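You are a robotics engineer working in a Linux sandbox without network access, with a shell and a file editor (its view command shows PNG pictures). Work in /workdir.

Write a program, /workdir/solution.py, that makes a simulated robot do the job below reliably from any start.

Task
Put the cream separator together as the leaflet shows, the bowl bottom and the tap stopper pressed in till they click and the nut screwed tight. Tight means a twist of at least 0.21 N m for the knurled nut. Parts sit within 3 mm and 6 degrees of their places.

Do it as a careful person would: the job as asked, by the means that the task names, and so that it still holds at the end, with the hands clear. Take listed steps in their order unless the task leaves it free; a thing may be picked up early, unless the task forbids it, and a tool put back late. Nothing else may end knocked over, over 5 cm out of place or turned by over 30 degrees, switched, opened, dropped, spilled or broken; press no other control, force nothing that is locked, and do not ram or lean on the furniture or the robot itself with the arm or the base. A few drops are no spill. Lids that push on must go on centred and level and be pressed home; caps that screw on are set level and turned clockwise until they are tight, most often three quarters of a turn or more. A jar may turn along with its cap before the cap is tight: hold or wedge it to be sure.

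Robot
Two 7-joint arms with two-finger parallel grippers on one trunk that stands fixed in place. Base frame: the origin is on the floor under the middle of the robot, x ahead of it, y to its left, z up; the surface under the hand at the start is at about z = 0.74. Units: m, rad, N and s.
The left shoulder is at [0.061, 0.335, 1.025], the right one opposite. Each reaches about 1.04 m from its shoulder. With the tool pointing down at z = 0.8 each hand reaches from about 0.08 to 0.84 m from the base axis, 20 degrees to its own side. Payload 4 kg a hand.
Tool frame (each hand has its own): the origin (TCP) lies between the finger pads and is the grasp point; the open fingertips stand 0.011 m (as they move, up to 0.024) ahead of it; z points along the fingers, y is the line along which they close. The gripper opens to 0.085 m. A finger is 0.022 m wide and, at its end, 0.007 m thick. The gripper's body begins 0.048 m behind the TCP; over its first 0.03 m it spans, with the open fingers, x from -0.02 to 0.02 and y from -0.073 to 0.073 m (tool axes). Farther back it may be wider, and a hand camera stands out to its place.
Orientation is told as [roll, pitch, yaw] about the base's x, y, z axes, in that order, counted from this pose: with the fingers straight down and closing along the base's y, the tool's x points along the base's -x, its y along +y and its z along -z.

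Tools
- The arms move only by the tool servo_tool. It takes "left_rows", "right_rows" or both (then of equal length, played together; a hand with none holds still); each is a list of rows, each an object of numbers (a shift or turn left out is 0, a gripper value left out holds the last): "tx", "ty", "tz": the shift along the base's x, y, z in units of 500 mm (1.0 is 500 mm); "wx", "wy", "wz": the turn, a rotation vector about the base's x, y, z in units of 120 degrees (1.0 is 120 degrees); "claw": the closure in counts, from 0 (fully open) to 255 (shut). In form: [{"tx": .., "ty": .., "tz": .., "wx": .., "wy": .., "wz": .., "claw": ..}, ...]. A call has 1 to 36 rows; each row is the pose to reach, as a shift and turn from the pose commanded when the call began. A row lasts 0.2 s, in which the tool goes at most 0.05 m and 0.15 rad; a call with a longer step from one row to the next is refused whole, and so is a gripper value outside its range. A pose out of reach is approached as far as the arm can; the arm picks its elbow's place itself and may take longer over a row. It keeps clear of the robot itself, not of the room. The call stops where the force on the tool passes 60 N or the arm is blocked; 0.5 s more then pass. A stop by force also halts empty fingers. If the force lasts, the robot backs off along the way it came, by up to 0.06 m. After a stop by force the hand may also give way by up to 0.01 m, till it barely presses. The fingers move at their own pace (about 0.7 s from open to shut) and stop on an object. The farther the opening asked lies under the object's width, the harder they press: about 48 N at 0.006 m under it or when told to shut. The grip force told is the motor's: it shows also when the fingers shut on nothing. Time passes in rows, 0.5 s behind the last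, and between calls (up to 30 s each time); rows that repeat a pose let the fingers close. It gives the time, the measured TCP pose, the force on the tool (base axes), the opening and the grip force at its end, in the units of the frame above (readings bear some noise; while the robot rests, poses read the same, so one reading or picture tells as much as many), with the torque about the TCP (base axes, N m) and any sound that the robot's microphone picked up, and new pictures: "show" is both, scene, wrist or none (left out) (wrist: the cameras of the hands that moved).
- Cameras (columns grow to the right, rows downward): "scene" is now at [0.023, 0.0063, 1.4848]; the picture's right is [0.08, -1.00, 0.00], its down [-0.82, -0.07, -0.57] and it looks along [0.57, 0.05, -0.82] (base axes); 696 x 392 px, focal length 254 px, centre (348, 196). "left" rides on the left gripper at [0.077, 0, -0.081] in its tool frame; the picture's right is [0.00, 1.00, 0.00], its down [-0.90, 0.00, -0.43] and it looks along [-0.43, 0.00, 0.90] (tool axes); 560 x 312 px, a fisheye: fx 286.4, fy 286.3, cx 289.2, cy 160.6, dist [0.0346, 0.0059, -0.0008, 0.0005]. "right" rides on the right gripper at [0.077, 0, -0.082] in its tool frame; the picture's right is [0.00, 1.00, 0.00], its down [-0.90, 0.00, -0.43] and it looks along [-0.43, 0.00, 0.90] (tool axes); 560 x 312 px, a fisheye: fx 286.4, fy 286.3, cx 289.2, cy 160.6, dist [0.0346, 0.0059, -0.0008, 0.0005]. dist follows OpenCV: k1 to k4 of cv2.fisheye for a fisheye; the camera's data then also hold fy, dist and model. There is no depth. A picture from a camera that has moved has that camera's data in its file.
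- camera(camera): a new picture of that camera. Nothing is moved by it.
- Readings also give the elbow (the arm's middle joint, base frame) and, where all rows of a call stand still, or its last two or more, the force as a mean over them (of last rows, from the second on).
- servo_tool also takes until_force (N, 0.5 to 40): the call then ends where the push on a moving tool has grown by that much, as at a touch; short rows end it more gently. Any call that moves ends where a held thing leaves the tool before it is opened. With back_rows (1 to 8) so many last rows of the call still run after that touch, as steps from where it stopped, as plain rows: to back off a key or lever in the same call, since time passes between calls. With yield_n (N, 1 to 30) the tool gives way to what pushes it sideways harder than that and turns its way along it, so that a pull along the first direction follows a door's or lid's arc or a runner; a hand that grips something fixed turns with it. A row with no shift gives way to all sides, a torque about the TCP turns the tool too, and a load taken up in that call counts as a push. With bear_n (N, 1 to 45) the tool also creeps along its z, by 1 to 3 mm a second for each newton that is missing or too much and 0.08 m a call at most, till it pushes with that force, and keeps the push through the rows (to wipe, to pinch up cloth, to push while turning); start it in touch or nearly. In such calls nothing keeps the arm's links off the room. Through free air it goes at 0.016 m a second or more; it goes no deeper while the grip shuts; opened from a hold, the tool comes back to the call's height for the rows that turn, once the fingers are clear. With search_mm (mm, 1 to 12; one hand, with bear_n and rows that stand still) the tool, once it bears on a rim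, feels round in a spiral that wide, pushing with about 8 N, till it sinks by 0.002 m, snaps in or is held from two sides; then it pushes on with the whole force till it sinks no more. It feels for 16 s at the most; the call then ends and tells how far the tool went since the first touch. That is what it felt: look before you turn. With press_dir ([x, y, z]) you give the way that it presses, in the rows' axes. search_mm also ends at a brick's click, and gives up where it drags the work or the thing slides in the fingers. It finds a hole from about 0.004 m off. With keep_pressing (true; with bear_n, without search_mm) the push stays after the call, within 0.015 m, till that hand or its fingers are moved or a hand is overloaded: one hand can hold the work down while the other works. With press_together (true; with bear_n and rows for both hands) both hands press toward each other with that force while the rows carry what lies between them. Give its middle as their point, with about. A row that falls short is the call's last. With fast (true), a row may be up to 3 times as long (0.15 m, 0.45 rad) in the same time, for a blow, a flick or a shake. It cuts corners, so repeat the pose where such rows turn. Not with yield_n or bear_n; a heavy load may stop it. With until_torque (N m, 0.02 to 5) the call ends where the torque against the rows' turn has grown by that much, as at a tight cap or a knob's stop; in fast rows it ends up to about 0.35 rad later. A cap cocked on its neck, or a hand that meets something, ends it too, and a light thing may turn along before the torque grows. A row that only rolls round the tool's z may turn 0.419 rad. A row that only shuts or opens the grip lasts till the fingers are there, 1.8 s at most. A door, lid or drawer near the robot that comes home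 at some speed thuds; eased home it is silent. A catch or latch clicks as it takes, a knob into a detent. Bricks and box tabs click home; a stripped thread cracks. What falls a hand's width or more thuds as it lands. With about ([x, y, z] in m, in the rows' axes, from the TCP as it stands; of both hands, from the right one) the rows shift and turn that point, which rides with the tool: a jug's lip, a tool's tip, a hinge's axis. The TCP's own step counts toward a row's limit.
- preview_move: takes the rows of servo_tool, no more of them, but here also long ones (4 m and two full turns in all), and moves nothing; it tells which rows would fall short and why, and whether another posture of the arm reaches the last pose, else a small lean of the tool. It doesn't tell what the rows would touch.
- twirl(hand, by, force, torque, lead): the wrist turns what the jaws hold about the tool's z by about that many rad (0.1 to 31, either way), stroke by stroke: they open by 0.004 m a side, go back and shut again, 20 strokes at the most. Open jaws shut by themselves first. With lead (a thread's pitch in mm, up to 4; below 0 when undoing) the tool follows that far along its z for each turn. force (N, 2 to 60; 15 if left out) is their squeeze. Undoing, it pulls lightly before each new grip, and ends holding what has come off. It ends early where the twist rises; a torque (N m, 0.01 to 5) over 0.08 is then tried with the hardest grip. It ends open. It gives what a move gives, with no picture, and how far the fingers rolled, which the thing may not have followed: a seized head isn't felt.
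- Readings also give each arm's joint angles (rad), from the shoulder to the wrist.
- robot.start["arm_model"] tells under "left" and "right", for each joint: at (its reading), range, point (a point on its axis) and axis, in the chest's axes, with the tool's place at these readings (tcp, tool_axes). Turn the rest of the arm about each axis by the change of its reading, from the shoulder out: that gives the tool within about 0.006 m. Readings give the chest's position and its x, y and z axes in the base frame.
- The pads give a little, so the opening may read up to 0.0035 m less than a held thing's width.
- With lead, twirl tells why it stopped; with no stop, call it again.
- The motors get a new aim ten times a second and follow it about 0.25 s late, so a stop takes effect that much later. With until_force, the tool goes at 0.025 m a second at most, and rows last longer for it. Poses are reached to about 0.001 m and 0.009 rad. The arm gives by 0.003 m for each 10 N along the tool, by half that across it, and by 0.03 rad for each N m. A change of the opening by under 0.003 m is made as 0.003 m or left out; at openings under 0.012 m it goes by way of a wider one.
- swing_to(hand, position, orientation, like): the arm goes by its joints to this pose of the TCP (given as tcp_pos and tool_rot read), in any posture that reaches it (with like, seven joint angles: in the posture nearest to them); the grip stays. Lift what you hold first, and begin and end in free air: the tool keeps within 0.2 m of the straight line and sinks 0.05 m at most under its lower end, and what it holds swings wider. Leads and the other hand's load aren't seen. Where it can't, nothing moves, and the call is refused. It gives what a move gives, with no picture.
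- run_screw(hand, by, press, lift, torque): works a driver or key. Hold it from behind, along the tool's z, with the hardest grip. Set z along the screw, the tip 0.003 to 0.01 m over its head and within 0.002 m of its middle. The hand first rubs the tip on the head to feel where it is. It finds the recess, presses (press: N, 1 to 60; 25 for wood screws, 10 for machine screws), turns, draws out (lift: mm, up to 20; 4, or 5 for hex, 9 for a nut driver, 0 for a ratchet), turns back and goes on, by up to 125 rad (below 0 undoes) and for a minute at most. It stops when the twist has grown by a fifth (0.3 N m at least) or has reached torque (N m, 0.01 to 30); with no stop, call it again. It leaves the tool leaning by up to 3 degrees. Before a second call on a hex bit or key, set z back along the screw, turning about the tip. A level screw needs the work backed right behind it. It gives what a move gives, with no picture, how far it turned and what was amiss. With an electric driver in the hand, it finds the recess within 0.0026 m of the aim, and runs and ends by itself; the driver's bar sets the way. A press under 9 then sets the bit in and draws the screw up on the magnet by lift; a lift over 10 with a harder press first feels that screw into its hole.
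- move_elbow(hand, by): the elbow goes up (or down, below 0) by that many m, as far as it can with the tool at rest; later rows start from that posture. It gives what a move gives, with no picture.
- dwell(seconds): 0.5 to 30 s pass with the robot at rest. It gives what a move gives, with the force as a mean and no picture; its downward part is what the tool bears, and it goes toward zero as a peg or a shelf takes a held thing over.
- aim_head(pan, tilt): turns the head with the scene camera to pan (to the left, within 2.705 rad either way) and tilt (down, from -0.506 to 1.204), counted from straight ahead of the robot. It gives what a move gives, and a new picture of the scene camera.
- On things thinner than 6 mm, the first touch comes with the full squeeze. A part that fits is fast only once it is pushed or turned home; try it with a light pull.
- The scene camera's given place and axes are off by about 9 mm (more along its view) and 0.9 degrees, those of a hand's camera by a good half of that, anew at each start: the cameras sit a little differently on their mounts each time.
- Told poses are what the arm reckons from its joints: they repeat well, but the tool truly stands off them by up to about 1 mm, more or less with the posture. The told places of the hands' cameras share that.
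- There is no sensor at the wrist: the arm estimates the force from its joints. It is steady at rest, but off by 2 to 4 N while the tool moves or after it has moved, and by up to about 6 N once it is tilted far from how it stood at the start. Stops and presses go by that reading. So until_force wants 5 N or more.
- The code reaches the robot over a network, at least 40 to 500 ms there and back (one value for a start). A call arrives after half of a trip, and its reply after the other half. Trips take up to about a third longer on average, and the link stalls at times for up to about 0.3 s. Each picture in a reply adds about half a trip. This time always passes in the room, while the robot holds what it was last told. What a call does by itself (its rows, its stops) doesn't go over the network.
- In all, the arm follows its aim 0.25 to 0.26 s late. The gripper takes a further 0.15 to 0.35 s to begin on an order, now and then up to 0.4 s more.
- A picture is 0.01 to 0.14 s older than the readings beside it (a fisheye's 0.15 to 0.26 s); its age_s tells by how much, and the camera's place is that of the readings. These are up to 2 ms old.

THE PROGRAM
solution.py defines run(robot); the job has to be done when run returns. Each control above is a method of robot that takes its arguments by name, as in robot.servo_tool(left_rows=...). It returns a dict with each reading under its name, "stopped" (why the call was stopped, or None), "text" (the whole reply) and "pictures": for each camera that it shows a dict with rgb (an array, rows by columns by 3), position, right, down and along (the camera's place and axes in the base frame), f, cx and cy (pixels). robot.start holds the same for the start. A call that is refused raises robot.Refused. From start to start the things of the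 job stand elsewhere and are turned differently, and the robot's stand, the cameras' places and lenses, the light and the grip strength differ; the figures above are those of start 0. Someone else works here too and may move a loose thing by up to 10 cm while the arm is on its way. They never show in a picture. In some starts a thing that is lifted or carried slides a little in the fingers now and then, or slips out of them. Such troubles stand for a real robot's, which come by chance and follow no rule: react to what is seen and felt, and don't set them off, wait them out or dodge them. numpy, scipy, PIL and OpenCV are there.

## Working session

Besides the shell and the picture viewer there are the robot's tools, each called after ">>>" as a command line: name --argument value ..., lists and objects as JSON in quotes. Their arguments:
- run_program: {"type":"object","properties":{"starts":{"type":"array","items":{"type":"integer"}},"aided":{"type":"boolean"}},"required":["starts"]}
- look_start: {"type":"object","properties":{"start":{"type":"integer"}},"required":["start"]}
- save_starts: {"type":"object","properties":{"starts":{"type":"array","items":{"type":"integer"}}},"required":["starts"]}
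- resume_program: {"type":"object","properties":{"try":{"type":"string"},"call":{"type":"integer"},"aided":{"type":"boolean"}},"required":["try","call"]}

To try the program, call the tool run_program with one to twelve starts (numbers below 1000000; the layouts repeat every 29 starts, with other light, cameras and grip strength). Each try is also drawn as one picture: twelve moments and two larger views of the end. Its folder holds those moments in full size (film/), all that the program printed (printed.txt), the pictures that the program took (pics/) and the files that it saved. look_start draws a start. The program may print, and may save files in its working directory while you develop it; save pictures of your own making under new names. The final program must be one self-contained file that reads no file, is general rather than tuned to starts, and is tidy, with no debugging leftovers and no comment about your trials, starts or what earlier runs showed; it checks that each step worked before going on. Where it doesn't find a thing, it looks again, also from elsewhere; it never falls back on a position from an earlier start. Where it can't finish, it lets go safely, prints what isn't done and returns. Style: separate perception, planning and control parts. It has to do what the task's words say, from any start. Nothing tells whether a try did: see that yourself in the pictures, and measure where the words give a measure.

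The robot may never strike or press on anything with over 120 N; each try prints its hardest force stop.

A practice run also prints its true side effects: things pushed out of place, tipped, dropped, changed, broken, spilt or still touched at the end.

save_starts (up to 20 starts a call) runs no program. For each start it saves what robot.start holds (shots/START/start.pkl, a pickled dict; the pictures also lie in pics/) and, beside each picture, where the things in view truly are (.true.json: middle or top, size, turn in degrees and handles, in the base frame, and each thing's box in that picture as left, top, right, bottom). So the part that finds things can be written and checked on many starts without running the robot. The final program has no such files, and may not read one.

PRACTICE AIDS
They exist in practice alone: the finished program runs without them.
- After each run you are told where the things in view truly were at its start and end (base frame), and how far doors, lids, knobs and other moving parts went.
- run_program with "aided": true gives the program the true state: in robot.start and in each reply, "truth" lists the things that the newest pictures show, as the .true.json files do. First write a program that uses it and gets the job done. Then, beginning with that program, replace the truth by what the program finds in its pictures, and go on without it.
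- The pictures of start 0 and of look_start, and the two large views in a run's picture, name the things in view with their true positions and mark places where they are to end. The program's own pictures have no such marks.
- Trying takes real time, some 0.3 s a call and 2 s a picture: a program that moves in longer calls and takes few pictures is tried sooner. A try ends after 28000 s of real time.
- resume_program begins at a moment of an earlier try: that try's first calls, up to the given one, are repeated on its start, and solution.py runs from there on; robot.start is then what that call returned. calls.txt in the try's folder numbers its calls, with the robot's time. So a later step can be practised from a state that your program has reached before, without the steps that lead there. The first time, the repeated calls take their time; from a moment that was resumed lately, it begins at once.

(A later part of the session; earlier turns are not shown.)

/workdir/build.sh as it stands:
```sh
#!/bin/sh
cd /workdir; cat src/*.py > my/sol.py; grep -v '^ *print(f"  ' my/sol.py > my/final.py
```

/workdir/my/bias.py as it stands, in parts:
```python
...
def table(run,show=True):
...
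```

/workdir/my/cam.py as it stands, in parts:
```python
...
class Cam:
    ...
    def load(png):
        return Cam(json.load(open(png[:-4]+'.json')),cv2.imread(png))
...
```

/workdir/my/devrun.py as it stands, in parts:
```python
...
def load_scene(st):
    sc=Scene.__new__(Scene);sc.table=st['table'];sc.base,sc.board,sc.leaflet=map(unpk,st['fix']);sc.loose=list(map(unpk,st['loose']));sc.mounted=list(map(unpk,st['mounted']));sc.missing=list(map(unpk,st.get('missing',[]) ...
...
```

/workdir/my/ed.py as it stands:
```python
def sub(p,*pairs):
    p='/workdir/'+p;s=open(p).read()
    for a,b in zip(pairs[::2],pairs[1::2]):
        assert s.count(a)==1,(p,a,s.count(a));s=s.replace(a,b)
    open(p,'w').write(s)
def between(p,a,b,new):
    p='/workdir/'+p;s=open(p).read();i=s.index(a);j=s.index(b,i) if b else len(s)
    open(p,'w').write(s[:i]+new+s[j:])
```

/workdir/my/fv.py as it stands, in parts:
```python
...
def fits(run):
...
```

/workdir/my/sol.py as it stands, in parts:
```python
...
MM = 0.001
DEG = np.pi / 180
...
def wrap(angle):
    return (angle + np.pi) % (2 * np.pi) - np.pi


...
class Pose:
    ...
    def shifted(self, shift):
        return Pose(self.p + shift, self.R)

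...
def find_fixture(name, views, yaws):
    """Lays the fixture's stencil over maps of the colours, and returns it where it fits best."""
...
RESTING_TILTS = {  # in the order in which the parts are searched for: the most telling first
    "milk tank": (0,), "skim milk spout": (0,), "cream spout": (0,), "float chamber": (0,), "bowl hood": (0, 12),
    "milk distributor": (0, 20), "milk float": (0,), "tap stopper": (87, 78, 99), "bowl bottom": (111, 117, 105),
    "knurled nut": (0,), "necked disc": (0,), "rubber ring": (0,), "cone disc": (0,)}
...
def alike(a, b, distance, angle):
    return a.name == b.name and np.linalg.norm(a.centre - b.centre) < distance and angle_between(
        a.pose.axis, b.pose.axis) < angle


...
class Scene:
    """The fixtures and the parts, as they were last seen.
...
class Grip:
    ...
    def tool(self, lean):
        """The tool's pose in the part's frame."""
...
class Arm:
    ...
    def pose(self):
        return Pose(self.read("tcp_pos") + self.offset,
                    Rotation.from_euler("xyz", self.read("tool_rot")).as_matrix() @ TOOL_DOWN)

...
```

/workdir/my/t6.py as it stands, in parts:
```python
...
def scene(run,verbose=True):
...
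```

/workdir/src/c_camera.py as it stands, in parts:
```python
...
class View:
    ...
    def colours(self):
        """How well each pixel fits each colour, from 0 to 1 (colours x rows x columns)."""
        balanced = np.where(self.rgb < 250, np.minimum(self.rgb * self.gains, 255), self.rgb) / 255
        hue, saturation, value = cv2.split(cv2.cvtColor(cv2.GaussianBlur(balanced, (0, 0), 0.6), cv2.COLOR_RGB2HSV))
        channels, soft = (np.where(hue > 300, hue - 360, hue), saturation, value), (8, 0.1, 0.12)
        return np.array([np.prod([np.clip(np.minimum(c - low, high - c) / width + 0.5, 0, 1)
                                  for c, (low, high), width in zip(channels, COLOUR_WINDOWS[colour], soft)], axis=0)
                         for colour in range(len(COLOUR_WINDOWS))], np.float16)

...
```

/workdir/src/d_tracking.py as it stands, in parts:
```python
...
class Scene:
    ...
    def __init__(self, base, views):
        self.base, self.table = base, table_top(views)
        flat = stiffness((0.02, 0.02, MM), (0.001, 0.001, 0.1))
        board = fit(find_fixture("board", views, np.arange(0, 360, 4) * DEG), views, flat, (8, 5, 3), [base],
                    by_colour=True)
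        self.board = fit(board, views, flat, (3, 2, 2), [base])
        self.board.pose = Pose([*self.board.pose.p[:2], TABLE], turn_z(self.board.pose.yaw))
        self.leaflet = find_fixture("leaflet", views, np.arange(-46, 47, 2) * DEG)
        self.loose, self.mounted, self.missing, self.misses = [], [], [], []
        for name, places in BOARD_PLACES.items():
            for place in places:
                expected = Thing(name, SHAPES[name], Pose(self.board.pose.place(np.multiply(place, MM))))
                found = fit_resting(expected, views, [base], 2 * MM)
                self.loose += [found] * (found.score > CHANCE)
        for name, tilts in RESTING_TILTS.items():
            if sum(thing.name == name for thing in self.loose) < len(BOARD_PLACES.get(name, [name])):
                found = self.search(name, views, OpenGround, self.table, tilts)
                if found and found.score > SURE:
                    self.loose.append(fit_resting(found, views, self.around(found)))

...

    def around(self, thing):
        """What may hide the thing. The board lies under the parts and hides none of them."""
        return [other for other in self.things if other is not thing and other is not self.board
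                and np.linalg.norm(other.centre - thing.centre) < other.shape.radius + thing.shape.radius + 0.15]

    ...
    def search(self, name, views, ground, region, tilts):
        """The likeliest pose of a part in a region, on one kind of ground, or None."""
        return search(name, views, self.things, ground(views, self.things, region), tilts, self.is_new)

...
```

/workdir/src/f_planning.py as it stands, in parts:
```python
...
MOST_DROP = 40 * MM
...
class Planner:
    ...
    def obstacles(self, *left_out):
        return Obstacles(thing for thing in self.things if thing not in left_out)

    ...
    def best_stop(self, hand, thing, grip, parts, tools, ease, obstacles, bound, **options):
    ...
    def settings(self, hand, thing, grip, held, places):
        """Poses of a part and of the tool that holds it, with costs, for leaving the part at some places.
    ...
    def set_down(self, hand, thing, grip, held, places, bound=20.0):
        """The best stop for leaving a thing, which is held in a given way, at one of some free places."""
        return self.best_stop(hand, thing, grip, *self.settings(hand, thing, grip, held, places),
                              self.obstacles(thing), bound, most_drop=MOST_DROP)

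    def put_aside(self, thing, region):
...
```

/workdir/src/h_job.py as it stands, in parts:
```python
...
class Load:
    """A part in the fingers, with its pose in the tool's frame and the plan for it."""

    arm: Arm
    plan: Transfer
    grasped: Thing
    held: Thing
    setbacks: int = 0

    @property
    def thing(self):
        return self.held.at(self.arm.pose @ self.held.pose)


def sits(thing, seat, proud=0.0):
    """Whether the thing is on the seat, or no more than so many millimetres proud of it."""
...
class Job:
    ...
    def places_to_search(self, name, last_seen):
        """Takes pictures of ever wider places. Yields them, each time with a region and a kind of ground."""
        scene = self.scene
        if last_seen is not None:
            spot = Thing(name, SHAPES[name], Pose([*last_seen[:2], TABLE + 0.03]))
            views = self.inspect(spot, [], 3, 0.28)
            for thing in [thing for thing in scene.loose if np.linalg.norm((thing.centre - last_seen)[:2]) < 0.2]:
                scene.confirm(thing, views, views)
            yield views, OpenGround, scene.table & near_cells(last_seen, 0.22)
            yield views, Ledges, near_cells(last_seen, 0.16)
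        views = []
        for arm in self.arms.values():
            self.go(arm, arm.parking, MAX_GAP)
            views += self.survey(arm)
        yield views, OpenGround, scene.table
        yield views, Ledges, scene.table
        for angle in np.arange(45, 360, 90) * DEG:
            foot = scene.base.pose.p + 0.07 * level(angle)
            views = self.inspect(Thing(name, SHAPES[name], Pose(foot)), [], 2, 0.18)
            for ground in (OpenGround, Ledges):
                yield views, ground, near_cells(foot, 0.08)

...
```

View /workdir/my/a.png

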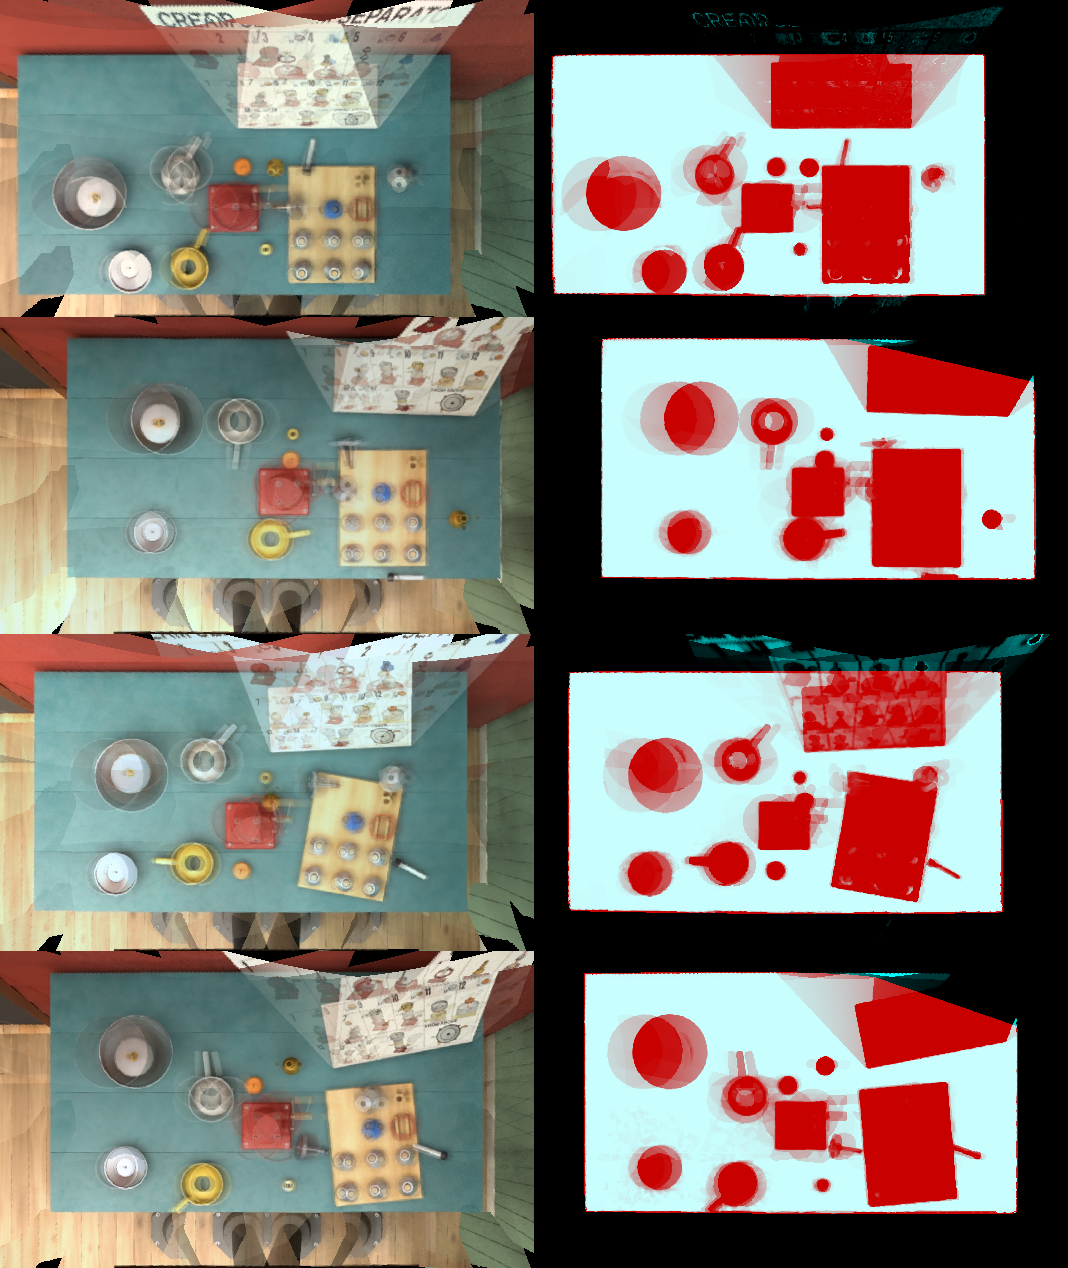

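```bash
cd /workdir; export OMP_NUM_THREADS=1 OPENBLAS_NUM_THREADS=1; python3 - <<'E'
import sys;sys.path.insert(0,'my')
from ed import *
sub('src/c_camera.py',
'''        balanced = np.where(self.rgb < 250, np.minimum(self.rgb * self.gains, 255), self.rgb) / 255
''','''        balanced = self.rgb / 255 * self.gains ** np.clip((250 - self.rgb) / 60, 0, 1)
''')
E
./build.sh; cd my; cat > t38.py <<'E'
# survey replay from runs, against truth
from fv import *
import devrun,os,time
def one(run):
    st=pickle.load(open(f'/workdir/runs/{run}/state00.pkl','rb'));old=devrun.load_scene(st)
    F,view,I=fits(run);ns=sorted(I)[:8];V=[view(n) for n in ns]
    for v in V:
        if 'offsets' in st: v.tool=v.tool.shifted(st['offsets'][v.hand])
    t0=time.process_time();b=find_fixture('base',V,np.arange(0,360,10)*DEG);sc=Scene(old.base,V);out=f'{run} base{b.score:.2f}'
    for a,b in((sc.board,old.board),(sc.leaflet,old.leaflet)):
        if np.linalg.norm((a.pose.p-b.pose.p)[:2])>.006 or abs(wrap(a.pose.yaw-b.pose.yaw))>2.1*DEG: out+=f' !{a.name} {((a.pose.p-b.pose.p)*1000).round()} {wrap(a.pose.yaw-b.pose.yaw)/DEG:.0f}'
    for nm in RESTING_TILTS:
        A=[t for t in sc.loose if t.name==nm];B=[t for t in old.loose if t.name==nm]
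        if len(A)!=len(B): out+=f' !{nm} n{len(B)}->{len(A)}'
        elif len(A)==1:
            a,b=A[0],B[0]
            if not alike(a,b,6*MM,10*DEG): out+=f' !{nm} {(b.centre*1000).round()} s{b.score:.2f} -> {(a.centre*1000).round()} s{a.score:.2f}'
            elif a.score<.55 or abs(a.score-b.score)>.08: out+=f' {nm} {b.score:.2f}->{a.score:.2f}'
    print(out,f'n{len(sc.loose)} [{time.process_time()-t0:.0f}s]',flush=True)
if __name__=='__main__':
    import multiprocessing as mp
    cv2.setNumThreads(1)
    with mp.Pool(2) as p:p.map(one,[r for r in sys.argv[1:] if os.path.exists(f'/workdir/runs/{r}/state00.pkl')],1)
E
nohup python3 t38.py $(cd ../runs; ls -dr 02[0-9]_* 033_* 038_*) > t38.log 2>&1 &
cd ..; n=$(grep -n "== step 16" runs/038_start2073/log.txt | cut -d: -f1); sed -n "$n,\$p" runs/038_start2073/log.txt | cut -c1-170 | head -120
```

```text
== step 16 after call 603
604 t1434 w2525 servo_tool right {'right_rows': 16} p[ 470.  -499.6 1139.8] F[-0.8 -1.3  0.3] g85.1  
605 t1436 w2527 swing_to right {} p[ 470.  -500.7 1140.4] F[ 0.7 -0.8  0.3] g85.1  
606 t1439 w2528 servo_tool left {'left_rows': 10} p[775.7 437.8 934.4] F[-0.4 -1.6 -0.7] g85.1  
607 t1441 w2529 servo_tool left {'left_rows': 2} p[775.7 437.9 934.5] F[-0.4 -1.5 -0.4] g85.1  
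   rest milk tank True s0.52 p[879.  437.8 740. ] d[ 0.  0. -0.] t0.0
   plan milk tank left finalTrue c2.2 lean-24 tilt24/24 drop0 h17 0s
609 t1446 w2533 servo_tool left {'left_rows': 17} p[859.4 435.3 863.8] F[-1.2 -1.1 -0.4] g42.2  
610 t1450 w2535 servo_tool left {'left_rows': 6, 'until_force': 16.0} p[873.8 434.6 821.6] F[-1.3 -2.  -0.1] g42.2  
611 t1451 w2536 servo_tool left {'left_rows': 2} p[874.1 434.4 822. ] F[-1.3 -2.   0. ] g42.2  
   rest milk tank True s0.42 p[879.3 439.  740.6] d[0.3 1.2 0.6] t0.7
613 t1454 w2539 servo_tool left {'left_rows': 4, 'until_force': 10.0} p[873.9 435.5 777.4] F[-1.  -1.2  1.5] g42.2  
614 t1457 w2542 servo_tool left {'left_rows': 1} p[874.1 435.4 777.6] F[-0.3 -1.5  0.8] g23.9  
615 t1460 w2545 servo_tool left {'left_rows': 3, 'until_force': 18.0} p[874.2 434.8 822.8] F[-1.4 -1.3 -1.9] g23.9  
616 t1461 w2546 servo_tool left {'left_rows': 2} p[874.1 435.1 822.2] F[-1.4 -1.3 -1.9] g23.9  
   held milk tank s0.10 d[-0.   0.1  0. ] r[ 0.7  0.  -0.2] 
618 t1469 w2558 servo_tool left {'left_rows': 29} p[ 792.   216.5 1040.5] F[-0.8 -1.8 -3.7] g23.9  
619 t1474 w2564 servo_tool left {'left_rows': 19} p[ 675.3   56.5 1011.2] F[ 1.1 -0.8 -3.1] g23.9  
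620 t1476 w2566 servo_tool left {'left_rows': 2} p[ 675.3   56.4 1011.5] F[ 0.9 -1.  -4.4] g23.9  
   held milk tank s0.51 d[-0.9  0.1 -1.3] r[ 0.6  0.2 -0.2] SLID
622 t1478 w2570 servo_tool left {'left_rows': 1} p[ 675.8   57.5 1009.4] F[-0.3 -1.7 -5.1] g23.9  
623 t1480 w2577 servo_tool left {'left_rows': 4, 'until_force': 8.0} p[674.6  56.7 991.6] F[ 0.1 -0.8 -3.3] g23.9 STOP stopped in row 4 (left hand): the force on the tool
##   milk tank: rests 2.1 mm over its place
624 t1482 w2581 servo_tool left {'left_rows': 2, 'until_force': 18.0} p[ 675.4   56.6 1009.7] F[-0.1 -0.6 -4.3] g23.9  
## Step 17: the milk tank caught on its way down.
625 t1483 w2582 servo_tool left {'left_rows': 1} p[ 675.4   57.8 1009.1] F[-0.2 -1.5 -4.5] g23.9  
626 t1485 w2584 servo_tool left {'left_rows': 2} p[ 675.5   57.7 1009.1] F[-0.2 -1.5 -4.6] g23.9  
   held milk tank s0.54 d[-0.   0.1 -0. ] r[ 0.  -0.2 -0.1] 
628 t1487 w2588 servo_tool left {'left_rows': 1} p[ 675.8   57.5 1009. ] F[ 0.  -0.9 -3.7] g23.9  
629 t1490 w2594 servo_tool left {'left_rows': 4, 'until_force': 8.0} p[675.9  56.6 991.7] F[ 0.7 -0.2 -3.7] g23.9 STOP stopped in row 4 (left hand): the force on the tool
##   milk tank: rests 2.2 mm over its place
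630 t1491 w2597 servo_tool left {'left_rows': 2, 'until_force': 18.0} p[ 675.8   57.1 1009.5] F[-0.4 -1.3 -5.2] g23.9  
## Step 17: the milk tank caught on its way down.
631 t1499 w2607 servo_tool left {'left_rows': 32} p[567.  240.1 824.9] F[-1.2 -1.3 -2.6] g23.9  
632 t1500 w2608 servo_tool left {'left_rows': 2} p[567.2 239.9 825.6] F[-1.2 -0.4 -2.6] g23.9  
   held milk tank s0.46 d[0.  0.1 0. ] r[-0.1 -0.4 -0.1] 
634 t1503 w2612 servo_tool left {'left_rows': 1} p[567.2 239.9 825.6] F[-1.2 -0.4 -2.7] g23.9  
635 t1504 w2613 servo_tool left {'left_rows': 3, 'until_force': 8.0} p[567.2 240.5 813.5] F[-0.3 -1.1 -2.4] g23.9  
##   milk tank: rests 23.6 mm over its place
636 t1506 w2615 servo_tool left {'left_rows': 1} p[567.2 240.5 813.8] F[-0.5 -1.2 -2.3] g23.9  
637 t1507 w2616 servo_tool left {'left_rows': 1} p[567.2 240.5 813.9] F[ 0.3  0.1 -0.3] g42.6  
638 t1509 w2617 servo_tool left {'left_rows': 3} p[567.1 240.4 858.9] F[-0.7  0.4 -0.7] g42.6  
639 t1511 w2618 servo_tool left {'left_rows': 8} p[ 489.   245.1 1128.3] F[-1.2 -1.5 -0.8] g85.1  
640 t1513 w2619 servo_tool left {'left_rows': 2} p[ 489.2  244.9 1128.1] F[-0.9 -2.  -0.4] g85.1  
642 t1517 w2622 servo_tool left {'left_rows': 13} p[ 559.5  204.3 1133.6] F[-0.3 -0.8  0.6] g85.1  
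643 t1519 w2622 servo_tool left {'left_rows': 2} p[ 559.5  204.2 1133.4] F[-0.3 -0.7  1. ] g85.1  
645 t1524 w2626 servo_tool left {'left_rows': 19} p[ 559.1  266.9 1130.5] F[-0.3 -0.5 -0.7] g85.1  
646 t1527 w2627 servo_tool left {'left_rows': 6} p[ 559.   285.4 1133.2] F[ 0.6 -1.1 -0.1] g85.1  
647 t1528 w2628 servo_tool left {'left_rows': 2} p[ 559.1  285.9 1133.1] F[ 0.6 -0.6 -0.3] g85.1  
   search milk tank OpenGround 1s s0.63 c[585.7 228.3 784.9] t1
649 t1534 w2634 servo_tool left {'left_rows': 13} p[601.5 228.5 964.2] F[-0.4  0.1 -0.1] g85.1  
650 t1535 w2634 servo_tool left {'left_rows': 2} p[601.3 228.8 963.7] F[-0.6 -1.1 -0.6] g85.1  
652 t1540 w2638 servo_tool left {'left_rows': 17} p[576.8 215.  964.8] F[-0.6 -0.5  0.1] g85.1  
653 t1542 w2638 servo_tool left {'left_rows': 2} p[576.7 214.7 964.4] F[-0.8 -0.7  0.1] g85.1  
   found milk tank True s0.58 c[584.7 229.4 786.2] t0
655 t1547 w2643 servo_tool left {'left_rows': 13} p[ 644.8   67.9 1051.5] F[ 0.6 -0.8 -0.1] g85.1  
656 t1548 w2643 servo_tool left {'left_rows': 2} p[ 644.8   67.9 1051.3] F[ 0.6 -0.8 -0.5] g85.1  
658 t1551 w2645 servo_tool left {'left_rows': 5} p[ 606.4   51.7 1034. ] F[-0.1 -2.1 -0.4] g85.1  
659 t1553 w2646 servo_tool left {'left_rows': 2} p[ 606.3   51.3 1033.9] F[-0.8 -2.1  0.1] g85.1  
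##   milk float: seen at [0.8 0.4 1.4] tilt 1.9 yaw -0.0 score 0.67
661 t1557 w2651 servo_tool left {'left_rows': 6} p[600.4 229.2 966.3] F[-0.8 -1.3  1.5] g85.1  
662 t1558 w2651 servo_tool left {'left_rows': 2} p[600.3 230.4 965.7] F[-0.8 -0.4  0.3] g85.1  
   rest milk tank True s0.57 p[585.3 229.4 740. ] d[ 0.5 -0.1  0.1] t0.0
   plan milk tank left finalTrue c0.3 lean12 tilt12/12 drop0 h17 0s
664 t1561 w2654 servo_tool left {'left_rows': 2} p[591.4 230.  893.7] F[ 0.2 -0.1  0.4] g42.2  
665 t1565 w2656 servo_tool left {'left_rows': 2, 'until_force': 16.0} p[582.1 229.9 821.2] F[-1.  -0.6 -0.2] g42.2  
666 t1566 w2656 servo_tool left {'left_rows': 2} p[582.1 230.  821.2] F[-1.2 -0.6 -0.7] g42.2  
   rest milk tank True s0.58 p[584.8 229.6 740. ] d[-0.4  0.3  0. ] t0.0
668 t1570 w2659 servo_tool left {'left_rows': 4, 'until_force': 10.0} p[581.1 230.2 775.6] F[-0.2 -0.4  0.7] g42.2  
669 t1572 w2662 servo_tool left {'left_rows': 1} p[581.2 230.4 776.6] F[-0.3 -0.5  0.4] g25.5  
670 t1575 w2665 servo_tool left {'left_rows': 3, 'until_force': 18.0} p[581.4 231.3 820.5] F[ 0.6 -1.  -3.3] g25.5  
671 t1576 w2666 servo_tool left {'left_rows': 2} p[581.2 230.9 820.3] F[ 0.4 -1.1 -3.3] g25.5  
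   held milk tank s0.48 d[-0.2  0.  -0.2] r[0.2 0.1 0.2] 
673 t1582 w2674 servo_tool left {'left_rows': 18} p[ 672.1   53.  1009.4] F[ 0.1 -1.5 -2.9] g25.5  
674 t1584 w2675 servo_tool left {'left_rows': 2} p[ 671.9   52.9 1009.9] F[ 0.1 -1.4 -2.8] g25.5  
   held milk tank s0.36 d[-0.1 -0.  -0.1] r[-0.   0.   0.1] 
676 t1588 w2683 servo_tool left {'left_rows': 1} p[ 671.9   52.9 1009.9] F[ 0.1 -1.4 -2.7] g25.5  
677 t1590 w2686 servo_tool left {'left_rows': 4, 'until_force': 8.0} p[672.1  52.8 990.6] F[-1.5 -1.1  3.8] g25.5  
##   milk tank: rests 0.1 mm over its place
678 t1591 w2692 servo_tool left {'left_rows': 1} p[672.1  52.9 990.6] F[-0.9 -1.1 -0.7] g25.5  
679 t1593 w2697 servo_tool left {'left_rows': 1} p[672.2  52.9 990.6] F[-0.8 -0.8  0.1] g42.2  
680 t1594 w2698 servo_tool left {'left_rows': 3} p[ 671.5   52.9 1035.1] F[-0.4 -1.3 -0.8] g42.2  
681 t1595 w2699 servo_tool left {'left_rows': 2} p[ 671.7   53.  1035. ] F[-0.5 -1.3 -0.6] g42.2  
683 t1598 w2701 servo_tool left {'left_rows': 3} p[ 602.7   92.9 1113.7] F[-0.4 -2.  -0.8] g85.1  
684 t1600 w2702 servo_tool left {'left_rows': 2} p[ 602.9   92.9 1113.6] F[-0.4 -2.  -0.7] g85.1  
##   milk tank: seen at [0.4 0.4 0.6] tilt 0.8 yaw -0.0 score 0.59
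686 t1604 w2705 servo_tool left {'left_rows': 7} p[592.8 187.8 997.6] F[-0.6 -2.7 -0.2] g85.1  
687 t1605 w2706 servo_tool left {'left_rows': 2} p[592.6 188.  997.7] F[-0.5 -2.6 -0.5] g85.1  
##   skim milk spout: seen at yaw 2.5 score 0.75
689 t1609 w2709 servo_tool left {'left_rows': 9} p[671.1 232.9 997.4] F[ 0.1 -1.8 -1.9] g85.1  
690 t1610 w2710 servo_tool left {'left_rows': 2} p[671.1 233.  997.2] F[ 0.1 -0.8 -1.7] g85.1  
##   skim milk spout: seen at yaw 2.8 score 0.72
692 t1613 w2712 servo_tool left {'left_rows': 3} p[ 670.7  184.1 1021.1] F[ 0.2 -1.6 -0.9] g85.1  
693 t1614 w2713 servo_tool left {'left_rows': 2} p[ 670.9  184.6 1020.7] F[ 0.3 -1.4 -0.9] g85.1  
##   skim milk spout: seen at yaw 2.8 score 0.72
695 t1621 w2718 servo_tool left {'left_rows': 22} p[ 667.2  192.  1069.6] F[-0.3 -1.7  0. ] g34.6  
696 t1625 w2720 servo_tool left {'left_rows': 16} p[667.4 195.8 923.7] F[ 0.5 -1.6 -1.7] g34.6  
697 t1628 w2722 servo_tool left {'left_rows': 5, 'until_force': 10.0} p[668.9 172.9 883.7] F[ 0.1 -1.1 -1. ] g34.6  
698 t1631 w2726 servo_tool left {'left_rows': 8, 'until_force': 10.0} p[674.5 173.8 884.3] F[ 0.5 -0.7 -1.7] g34.6  
699 t1632 w2727 servo_tool left {'left_rows': 3} p[674.4 196.3 923. ] F[ 0.5 -1.  -1.7] g34.6  
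700 t1640 w2731 servo_tool left {'left_rows': 30} p[591.5 188.1 997.1] F[ 0.1 -2.3 -0.2] g85.1  
701 t1641 w2732 servo_tool left {'left_rows': 2} p[591.5 188.3 997.6] F[ 0.  -2.6 -0.1] g85.1  
##   skim milk spout: seen at yaw 0.9 score 0.76
##   cream spout: seen at yaw -1.4 score 0.74
== step 17 after call 702
703 t1645 w2735 servo_tool left {'left_rows': 7} p[ 603.    92.5 1113. ] F[-0.3 -1.4 -1.3] g85.1  
704 t1646 w2736 servo_tool left {'left_rows': 2} p[ 602.8   92.6 1113.2] F[-0.1 -1.9 -0.9] g85.1  
706 t1649 w2738 servo_tool left {'left_rows': 3} p[ 640.8   71.1 1135. ] F[-0.3 -1.1 -0.1] g85.1  
707 t1650 w2738 servo_tool left {'left_rows': 2} p[ 640.8   70.4 1135.1] F[-0.1 -1.1 -0.1] g85.1  
##   milk tank: seen at [ 0.8  0.9 -0.5] tilt 1.4 yaw 0.0 score 0.56
709 t1656 w2743 servo_tool left {'left_rows': 12} p[ 469.1  500.6 1139.8] F[-0.5 -0.7 -0.3] g85.1  
710 t1659 w2745 swing_to left {} p[ 470.   500.3 1140. ] F[-0.3 -1.7 -0.2] g85.1  
711 t1662 w2746 servo_tool right {'right_rows': 7} p[ 625.7 -436.6  918.2] F[ 0.7 -0.9  3.5] g85.1  
712 t1663 w2747 servo_tool right {'right_rows': 2} p[ 625.5 -436.7  917.7] F[ 0.1 -1.8  1.8] g85.1  
714 t1668 w2750 servo_tool right {'right_rows': 17} p[ 606.1 -448.   918.3] F[ 0.6 -1.3  0.3] g85.1  
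715 t1670 w2751 servo_tool right {'right_rows': 2} p[ 606.  -448.3  918. ] F[ 0.7 -0.9  0.4] g85.1  
   rest tap stopper True s0.78 p[ 611.8 -487.1  745.3] d[-0.8  0.6 -1. ] t79.0
   plan tap stopper right finalTrue c1.9 lean58 tilt21/58 drop0 h96 0s
717 t1674 w2754 servo_tool right {'right_rows': 12} p[ 598.3 -424.4  867.8] F[ 0.4 -0.2  2.5] g39.5  
718 t1678 w2756 servo_tool right {'right_rows': 17, 'until_force': 16.0} p[ 611.8 -387.1  823.6] F[-0.1 -0.6  3.2] g39.5  
```

```bash
cd /workdir; python3 - <<'E'
import sys;sys.path.insert(0,'my')
from ed import *
sub('src/f_planning.py',
'''        return self.best_stop(hand, thing, grip, *self.settings(hand, thing, grip, held, places),
                              self.obstacles(thing), bound, most_drop=MOST_DROP)
''','''        choices = (hand, thing, grip, *self.settings(hand, thing, grip, held, places), self.obstacles(thing))
        stop = self.best_stop(*choices, bound, most_drop=MOST_DROP)
        gentler = self.best_stop(*choices, min(stop.cost, bound)) if stop and stop.drop else None
        return gentler or stop
''')
E
sleep 560; cat my/t38.log
```

```text
038_start2086 base2.43 n18 [128s]
038_start2087 base2.28 !leaflet [6. 0. 0.] -2 !float chamber n0->1 n18 [133s]
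038_start2084 base2.33 bowl bottom 0.54->0.54 n18 [114s]
038_start2085 base2.25 n18 [127s]
038_start2080 base2.34 n18 [113s]
038_start2078 base2.35 milk distributor 0.65->0.76 n18 [122s]
038_start2073 base2.33 !leaflet [6. 0. 0.] 0 milk tank 0.54->0.54 bowl bottom 0.54->0.54 n18 [90s]
038_start2074 base2.24 n18 [118s]
```

```bash
sleep 575; cat /workdir/my/t38.log | tail -n +9
```

```text
038_start2070 base2.40 bowl bottom 0.50->0.48 n18 [122s]
038_start2069 base2.53 knurled nut 0.70->0.78 n18 [120s]
038_start2060 base2.38 n18 [92s]
038_start2065 base2.35 n18 [126s]
033_start2071 base2.30 n18 [104s]
033_start2068 base2.36 n18 [125s]
033_start2067 base2.41 !leaflet [6. 6. 0.] 0 n18 [119s]
033_start2064 base2.46 n18 [122s]
033_start2062 base2.26 n18 [101s]
033_start2059 base2.44 bowl bottom 0.53->0.53 rubber ring 0.55->0.55 n18 [131s]
033_start2055 base2.38 n18 [115s]
```

```bash
cd /workdir; sed -n 140,290p src/c_camera.py; cat src/e_kinematics.py
```

```text
    eye, pose = view.camera.p, thing.pose
    points, tangents, out, weight, colour = thing.shape.edges(pose.local(eye))
    points, tangents, out = pose.place(points), tangents @ pose.R.T, out @ pose.R.T
    pixels, slopes = view.slopes(points)
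    keep = view.shows(pixels) if behind_fingers else np.all((pixels > 3) & (pixels < view.size - 4), axis=1)
    if by_colour:
        keep &= weight == 1
    keep &= ~hidden_by(others, points, eye)
    if not keep.any():
        return Matches(np.zeros((0, 3)), np.zeros((0, 3)), *np.zeros((3, 0)))
    points, pixels, slopes, weight = points[keep], pixels[keep], slopes[keep], weight[keep]
    along = np.einsum("nij,nj->ni", slopes, tangents[keep])
    weight = weight * np.clip(np.linalg.norm(along, axis=1) * thing.shape.spacing / 3, 0, 1)
    along = unit(along)
    across = np.c_[along[:, 1], -along[:, 0]]
    across *= np.where(np.einsum("ni,nij,nj->n", across, slopes, out[keep]) < 0, -1, 1)[:, None]
    offsets = np.arange(-reach - 1, reach + 1.01, 0.5)
    line = pixels[:, None] + offsets[:, None] * across[:, None]
    if by_colour:
        inside, outside = (sum(view.colours[(colour[keep, None], *view.index(line + k * side * across[:, None]))]
                               .astype(np.float32) for k in (0.7, 1.7, 2.7)) / 3 for side in (-1, 1))
        contrast = 40 * np.maximum(inside - outside, 0)[:, 1:-1] ** 2
    else:
        profile = sum(view.sample(line + k * along[:, None]) for k in (-1.2, 0, 1.2)) / 3
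        brightness = profile.mean((1, 2))[:, None]
        contrast = np.linalg.norm(profile[:, 2:] - profile[:, :-2], axis=2) * np.sqrt(130 / (brightness + 30))
    left, middle, right = contrast[:, :-2], contrast[:, 1:-1], contrast[:, 2:]
    offsets = offsets[2:-2]
    strength = middle ** 2 / (middle ** 2 + 14 ** 2)
    merit = (middle >= left) * (middle >= right) * strength * middle ** 0.3 * np.exp(-(offsets / reach) ** 2)
    row, best = np.arange(len(points)), merit.argmax(1)
    left, middle, right = left[row, best], middle[row, best], right[row, best]
    miss = offsets[best] + 0.25 * np.clip((right - left) / (2 * middle - left - right + 1e-6), -1, 1)
    return Matches(points, np.einsum("ni,nij->nj", across, slopes), miss,
                   strength[row, best] * (merit[row, best] > 0), weight)


def stiffness(shift, twist, axes=np.eye(3), pivot=np.zeros(3)):
    """Information matrix of a pose that is known to these deviations along and about the axes.

    The shift is that of a pivot, which is given from the shape's centre.
    """
    matrix, lever = np.zeros((6, 6)), np.eye(6)
    for block, deviation in ((slice(0, 3), shift), (slice(3, 6), twist)):
        matrix[block, block] = axes @ np.diag(np.broadcast_to(deviation, 3) ** -2.0) @ axes.T
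    lever[:3, 3:] = np.cross(pivot, np.eye(3))
    return lever.T @ matrix @ lever


def nudged(pose, step, about):
    return pose.turned(turn(step[3:]), about).shifted(step[:3])


def offset_of(pose, reference, point):
    """The shift (of a point of the shape) and the turn that lead from the reference to the pose."""
    return np.r_[pose.place(point) - reference.place(point), rotvec_of(pose.R @ reference.R.T)]


EDGE_NOISE = 1.5
SIZE_DOUBT = 0.008


def fit(thing, views, prior, reaches=(6, 4, 3, 2, 2), others=(), anchor=None, by_colour=False):
    """Moves the thing so that its edges lie on those in the views, held back by the prior.

    Its size is left in some doubt, so that a slightly wrong outline does not tell the distance.
    """
    anchor, centre = anchor or thing.pose, thing.shape.centre
    thing = thing.at(thing.pose)
    for reach in reaches:
        about = thing.centre
        matrix = block_diag(prior, SIZE_DOUBT ** -2)
        vector = np.r_[-prior @ offset_of(thing.pose, anchor, centre), 0]
        for view in views:
            matches = match_edges(view, thing, reach, others, by_colour)
            rows = np.c_[matches.rows(about), (matches.slope * (matches.points - about)).sum(1)]
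            trust = matches.trust(reach) / EDGE_NOISE ** 2
            matrix += rows.T @ (rows * trust[:, None])
            vector += rows.T @ (trust * matches.miss)
        thing.pose = nudged(thing.pose, np.linalg.solve(matrix, vector)[:6], about)
    return thing


def edge_support(thing, views, others=()):
    """How many of the thing's edge points the views bear out, and how many are visible."""
    found = total = 0.0
    for view in views:
        matches = match_edges(view, thing, 2.5, others)
        found += (matches.weight * matches.strength * np.exp(-(matches.miss / 1.5) ** 2)).sum()
        total += matches.weight.sum()
    return found, total


def calibrate(mount, views, things, priors, finger_views, reaches=(24, 16, 12, 9, 7, 5, 5, 3, 2, 2, 2)):
    """Adjusts a camera's mount, in place, along with the things that its views show.

    The fingers tie the camera to the tool; things seen from several sides do the rest.
    """
    anchors, told = [thing.pose for thing in things], Pose(mount.p, mount.R)
    blocks = [slice(6 * k, 6 * k + 6) for k in range(1 + len(things) + len(views))]
    wobble = np.zeros((len(views), 6))
    for reach in reaches:
        matrix, vector = np.zeros((blocks[-1].stop,) * 2), np.zeros(blocks[-1].stop)

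        def hold(block, information, offset):
            matrix[block, block] += information
            vector[block] -= information @ offset

        def mount_rows(view, matches):
            return -matches.rows(view.camera.p) @ np.kron(np.eye(2), view.tool.R)

        def add(rows, matches, scale=1.0):
            trust = scale * matches.trust(reach) / EDGE_NOISE ** 2
            matrix[:] += rows.T @ (rows * trust[:, None])
            vector[:] += rows.T @ (trust * matches.miss)

        hold(blocks[0], stiffness(5 * MM, 0.01), offset_of(mount, told, np.zeros(3)))
        for block, thing, prior, anchor in zip(blocks[1:], things, priors, anchors):
            hold(block, prior, offset_of(thing.pose, anchor, thing.shape.centre))
        for view in finger_views:
            fingers = Thing("fingers", Shape(finger_pads(view.gap), plain=finger_links(view.gap)), view.tool)
            fingers.shape.spacing = 1.5 * MM
            matches = match_edges(view, fingers, reach, by_colour=reach > 4, behind_fingers=False)
            rows = np.zeros((len(matches.miss), len(vector)))
            rows[:, blocks[0]] = mount_rows(view, matches)
            add(rows, matches, 0.15 / len(finger_views))
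        for k, view in enumerate(views):
            own = blocks[1 + len(things) + k]
            hold(own, stiffness(0.3 * MM, 0.001), wobble[k])
            told_tool, view.tool = view.tool, nudged(view.tool, wobble[k], view.tool.p)
            for block, thing in zip(blocks[1:], things):
                matches = match_edges(view, thing, reach, [t for t in things if t is not thing], reach > 4)
                rows = np.zeros((len(matches.miss), len(vector)))
                rows[:, blocks[0]] = mount_rows(view, matches)
                rows[:, block] = matches.rows(thing.centre)
                rows[:, own] = -matches.rows(view.tool.p)
                add(rows, matches)
            view.tool = told_tool
        step = np.linalg.solve(matrix, vector).reshape(-1, 6)
        moved = nudged(mount, step[0], mount.p)
        mount.p, mount.R = moved.p, moved.R
        for thing, change in zip(things, step[1:]):
            thing.pose = nudged(thing.pose, change, thing.centre)
        wobble += step[1 + len(things):]
        for view in (*views, *finger_views):
            vars(view).pop("open_mask", None)
    return wobble


# ======================================================================================
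# Planning: what the arms reach
# ======================================================================================

TOOL_DOWN = np.diag([-1.0, 1.0, -1.0])


def tool_axes(camera_side, lean=0.0):
    """Tool orientation with the camera toward a heading and the fingers leaning toward that side."""
    return turn_z(camera_side + np.pi) @ turn_y(lean) @ TOOL_DOWN


def rows_between(a, b, step=0.04, twist=0.13):
    """How many rows of a servo call it takes to get from one pose to another."""
    return max(np.linalg.norm(b.p - a.p) / step, np.linalg.norm(rotvec_of(b.R @ a.R.T)) / twist)


def glide(start, end, step=0.04, twist=0.13):
    """Poses on the straight way from one pose to another."""
    rotvec, count = rotvec_of(end.R @ start.R.T), int(rows_between(start, end, step, twist)) + 1
    return [Pose(start.p + (end.p - start.p) * k / count, turn(rotvec * k / count) @ start.R)
            for k in range(1, count)] + [end]


class Kinematics:
    """One arm's joints, from the model that the robot tells."""

    STRETCH = 0.734

    def __init__(self, model, chest):
        points = chest.place(model["point"])
        self.chest, self.shoulder = chest.p, np.r_[points[0, :2], points[1, 2]]
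        self.upper = np.linalg.norm(points[3] - points[1])
        self.fore = np.linalg.norm(points[5] - points[3])
        self.hand = np.linalg.norm(chest.place(model["tcp"]) - points[5])
        self.mirror = np.sign(np.dot(model["axis"][6], model["tool_axes"][2]))

    def upright_posture(self, p, R):
        """Joint angles with the elbow at its highest, for one or many tool poses, and the arm's stretch."""
        z, y = R[..., 2], R[..., 1]
        line = p - self.hand * z - self.shoulder
        stretch = np.linalg.norm(line, axis=-1)
        d = np.clip(stretch, 0.15, self.upper + self.fore - 1e-4)
        pan, out = np.arctan2(line[..., 1], line[..., 0]), np.hypot(line[..., 0], line[..., 1])
        lift = np.arctan2(out, line[..., 2]) - np.arccos((self.upper ** 2 + d * d - self.fore ** 2)
                                                         / (2 * self.upper * d))
        bend = np.arccos((d * d - self.upper ** 2 - self.fore ** 2) / (2 * self.upper * self.fore))
        slope = lift + bend
        fore = np.stack([np.sin(slope) * np.cos(pan), np.sin(slope) * np.sin(pan), np.cos(slope)], -1)
        hinge, wrist = np.stack([-np.sin(pan), np.cos(pan), 0 * pan], -1), unit(np.cross(fore, z))

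        def about(axis, a, b):
            return np.arctan2((np.cross(a, b) * axis).sum(-1), (a * b).sum(-1))

        joints = [-self.mirror * pan, lift, 0 * pan, bend, self.mirror * about(fore, hinge, wrist),
                  np.arccos(np.clip((fore * z).sum(-1), -1, 1)), self.mirror * about(z, -wrist, y)]
        return np.stack(joints, -1), stretch

    def tool_pose(self, joints):
        """The tool's pose in a posture with the elbow at its highest."""
        pan, lift, _, bend, roll, pitch, spin = joints * [-self.mirror, 1, 1, 1, self.mirror, 1, self.mirror]
        upper, fore = (np.sin(slope) * level(pan) + np.cos(slope) * UP for slope in (lift, lift + bend))
        wrist = turn(fore * roll) @ level(pan + np.pi / 2)
        z = turn(wrist * pitch) @ fore
        y = turn(z * spin) @ -wrist
        return Pose(self.shoulder + self.upper * upper + self.fore * fore + self.hand * z, np.c_[np.cross(y, z), y, z])

    def sweep(self, start, end):
        """Poses on the way from one pose to another when all joints turn evenly."""
        (a, _), (b, _) = self.upright_posture(start.p, start.R), self.upright_posture(end.p, end.R)
        shares = np.linspace(0, 1, 13)
        poses = [self.tool_pose(a + (b - a) * share) for share in shares]
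        rows = np.cumsum([0] + [rows_between(*pair) + 1e-6 for pair in zip(poses, poses[1:])])
        shares = np.interp(np.linspace(0, rows[-1], int(rows[-1]) + 2), rows, shares)
        return [self.tool_pose(a + (b - a) * share) for share in shares[1:-1]] + [end]

    def strain(self, p, R):
        """How awkward tool poses are for the arm: 0 at ease, infinite where out of reach."""
        joints, stretch = self.upright_posture(p, R)
        _, lift, _, bend, roll, pitch, spin = np.moveaxis(joints, -1, 0)
        from_chest = p - self.hand * R[..., 2] - self.chest
        from_trunk = np.linalg.norm(np.maximum(from_chest, (-np.inf, -np.inf, 0)), axis=-1)
        overs = ((stretch - 0.68) / 0.04, (bend - 2.15) / 0.25, (pitch - 1.75) / 0.2, (0.45 - pitch) / 0.25,
                 (np.abs(spin) - 2.4) / 0.35, (np.abs(roll) - 1.9) / 0.6, (0.2 - lift) / 0.3,
                 (0.33 - from_trunk) / 0.045)
        cost = sum(np.maximum(over, 0) ** 2 for over in overs)
        beyond = ((stretch > self.STRETCH) | (bend > 2.47) | (pitch > 2.0) | (np.abs(spin) > 2.95)
                  | (np.abs(roll) > 2.8) | (from_trunk < 0.25))
        return np.where(beyond, np.inf, cost)

    def within_reach(self, pose, stretch=0.715):
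        """The pose, drawn level toward the shoulder if it lies too far out."""
        line = pose.p - self.hand * pose.axis - self.shoulder
        out = np.hypot(line[0], line[1])
        allowed = np.sqrt(max(stretch ** 2 - line[2] ** 2, 0.01))
        return pose.shifted(min(0.0, allowed - out) * level(heading(line)))

    def eased(self, pose, height):
        """The pose lifted to a height, and drawn in or leaned outward as far as the arm needs."""
        lifted = pose.raised(height - pose.p[2])
        outward = level(heading(pose.p - self.shoulder) - np.pi / 2)
        for lean in np.arange(0, 45, 5) * DEG:
            leaned = lifted.turned(turn(outward * lean), lifted.p)
            if np.isfinite(self.strain(leaned.p, leaned.R)):
                return leaned
        return self.within_reach(lifted)

    def forearm(self, pose):
        """Where the forearm lies at a tool pose: the wrist, with z toward the elbow."""
        (pan, lift, *_), _ = self.upright_posture(pose.p, pose.R)
        elbow = self.shoulder + self.upper * (np.sin(lift) * level(-self.mirror * pan) + np.cos(lift) * UP)
        wrist = pose.p - self.hand * pose.axis
        return Pose(wrist, turn(swing(UP, elbow - wrist)))

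    def can_follow(self, path):
        """Whether the arm gets along the path without meeting a limit or flipping its wrist."""
        p, R = np.array([pose.p for pose in path]), np.array([pose.R for pose in path])
        joints, _ = self.upright_posture(p, R)
        return np.isfinite(self.strain(p, R)[2:]).all() and np.abs(np.diff(joints, axis=0)).max(initial=0) < 0.9
```

```bash
cd /workdir; python3 - <<'E'
import sys;sys.path.insert(0,'my')
from ed import *
sub('src/d_tracking.py',
'''found = self.search(name, views, OpenGround, self.table, tilts)''','''found = self.search(name, views, OpenGround, self.everywhere, tilts)''',
'''    def around(self, thing):''','''    @property
    def everywhere(self):
        """The box around the table, so that no corner which showed badly is left out of a search."""
        return np.outer(self.table.any(1), self.table.any(0))

    def around(self, thing):''')
sub('src/h_job.py','''OpenGround, scene.table & near_cells''','''OpenGround, scene.everywhere & near_cells''',
'''        yield views, OpenGround, scene.table
        yield views, Ledges, scene.table
''','''        yield views, OpenGround, scene.everywhere
        yield views, Ledges, scene.everywhere
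''')
E
sleep 570; tail -n +20 my/t38.log
```

```text
033_start2054 base2.37 milk tank 0.54->0.54 bowl bottom 0.48->0.48 rubber ring 0.55->0.55 n18 [100s]
033_start2053 base2.31 n18 [127s]
033_start2052 base2.47 n18 [117s]
033_start2051 base2.29 !leaflet [6. 0. 0.] 0 !tap stopper [ 745. -241.  767.] s0.51 -> [ 372. -416.  752.] s0.83 !bowl bottom [ 416. -420.  761.] s0.51 -> [ 740. -243.  765.] s0.58 n18 [126s]
033_start2050 base2.27 n18 [125s]
029_start2049 base2.39 n18 [136s]
029_start2048 base2.27 bowl bottom 0.55->0.55 n18 [131s]
029_start2047 base2.36 n18 [130s]
029_start2046 base2.44 !leaflet [0. 6. 0.] 0 n18 [131s]
```

```bash
sleep 578; tail -n +29 /workdir/my/t38.log
```

```text
029_start2045 base2.27 n18 [133s]
029_start2044 base2.32 n18 [102s]
029_start2043 base2.38 bowl bottom 0.50->0.54 n18 [107s]
029_start2042 base2.31 n18 [96s]
029_start2037 base2.34 bowl bottom 0.58->0.67 n18 [132s]
029_start2034 base2.28 n18 [127s]
029_start2031 base2.36 !leaflet [ 0. -6.  0.] 0 n18 [99s]
029_start2032 base2.46 !leaflet [-6.  0.  0.] -2 bowl bottom 0.51->0.51 n18 [108s]
027_start9 base2.34 n18 [127s]
027_start6 base2.35 bowl bottom 0.53->0.53 rubber ring 0.54->0.54 n18 [126s]
```

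```bash
sleep 578; tail -n +39 /workdir/my/t38.log; pgrep -f t38.py | wc -l
```

```text
027_start28 base2.32 n18 [123s]
027_start27 base2.49 n18 [138s]
027_start25 base2.39 !bowl bottom n0->1 n18 [101s]
027_start26 base2.25 milk tank 0.54->0.54 n18 [124s]
027_start10 base2.50 rubber ring 0.54->0.54 n18 [111s]
027_start11 base2.40 bowl bottom 0.49->0.51 n18 [119s]
020_start3 base2.27 n18 [97s]
020_start24 base2.37 n18 [100s]
020_start23 base2.30 n18 [127s]
020_start22 base2.46 n18 [129s]
3
```

```bash
cd /workdir; sleep 200; tail -n +49 my/t38.log; ./build.sh; awk 'length>120' my/final.py; cp -r src my/src_v6; cd my; export OMP_NUM_THREADS=1 OPENBLAS_NUM_THREADS=1; timeout 300 python3 t18.py 038_start2073 038_start2087 029_start2044 029_start2032
```

```text
020_start21 base2.26 !tap stopper [ 375. -416.  760.] s0.67 -> [ 371. -416.  750.] s0.81 n18 [125s]
020_start20 base2.30 bowl bottom 0.48->0.48 n18 [128s]
038_start2073 | bott ASIDE milk float l* c2.0 l20 t20 l c3.4 l90 t26 | spou l* c1.0 l24 t24 l c1.7 l12 t12 | tank l c2.3 l24 t24 KNOB left 15 [20s]
038_start2087 | nut l c6.0 l2 t1 | float chamber MISSING KNOB left 15 [27s]
029_start2044 | bott ASIDE milk float l* c2.3 l20 t20 l c3.6 l90 t26 | spou l* c1.0 l24 t24 l c1.7 l12 t12 | tank l c2.2 l24 t24 KNOB left 15 [19s]
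029_start2032 | bott r* c6.0 l105 t13 r c0.7 l0 t0 KNOB left 0 [23s]
```

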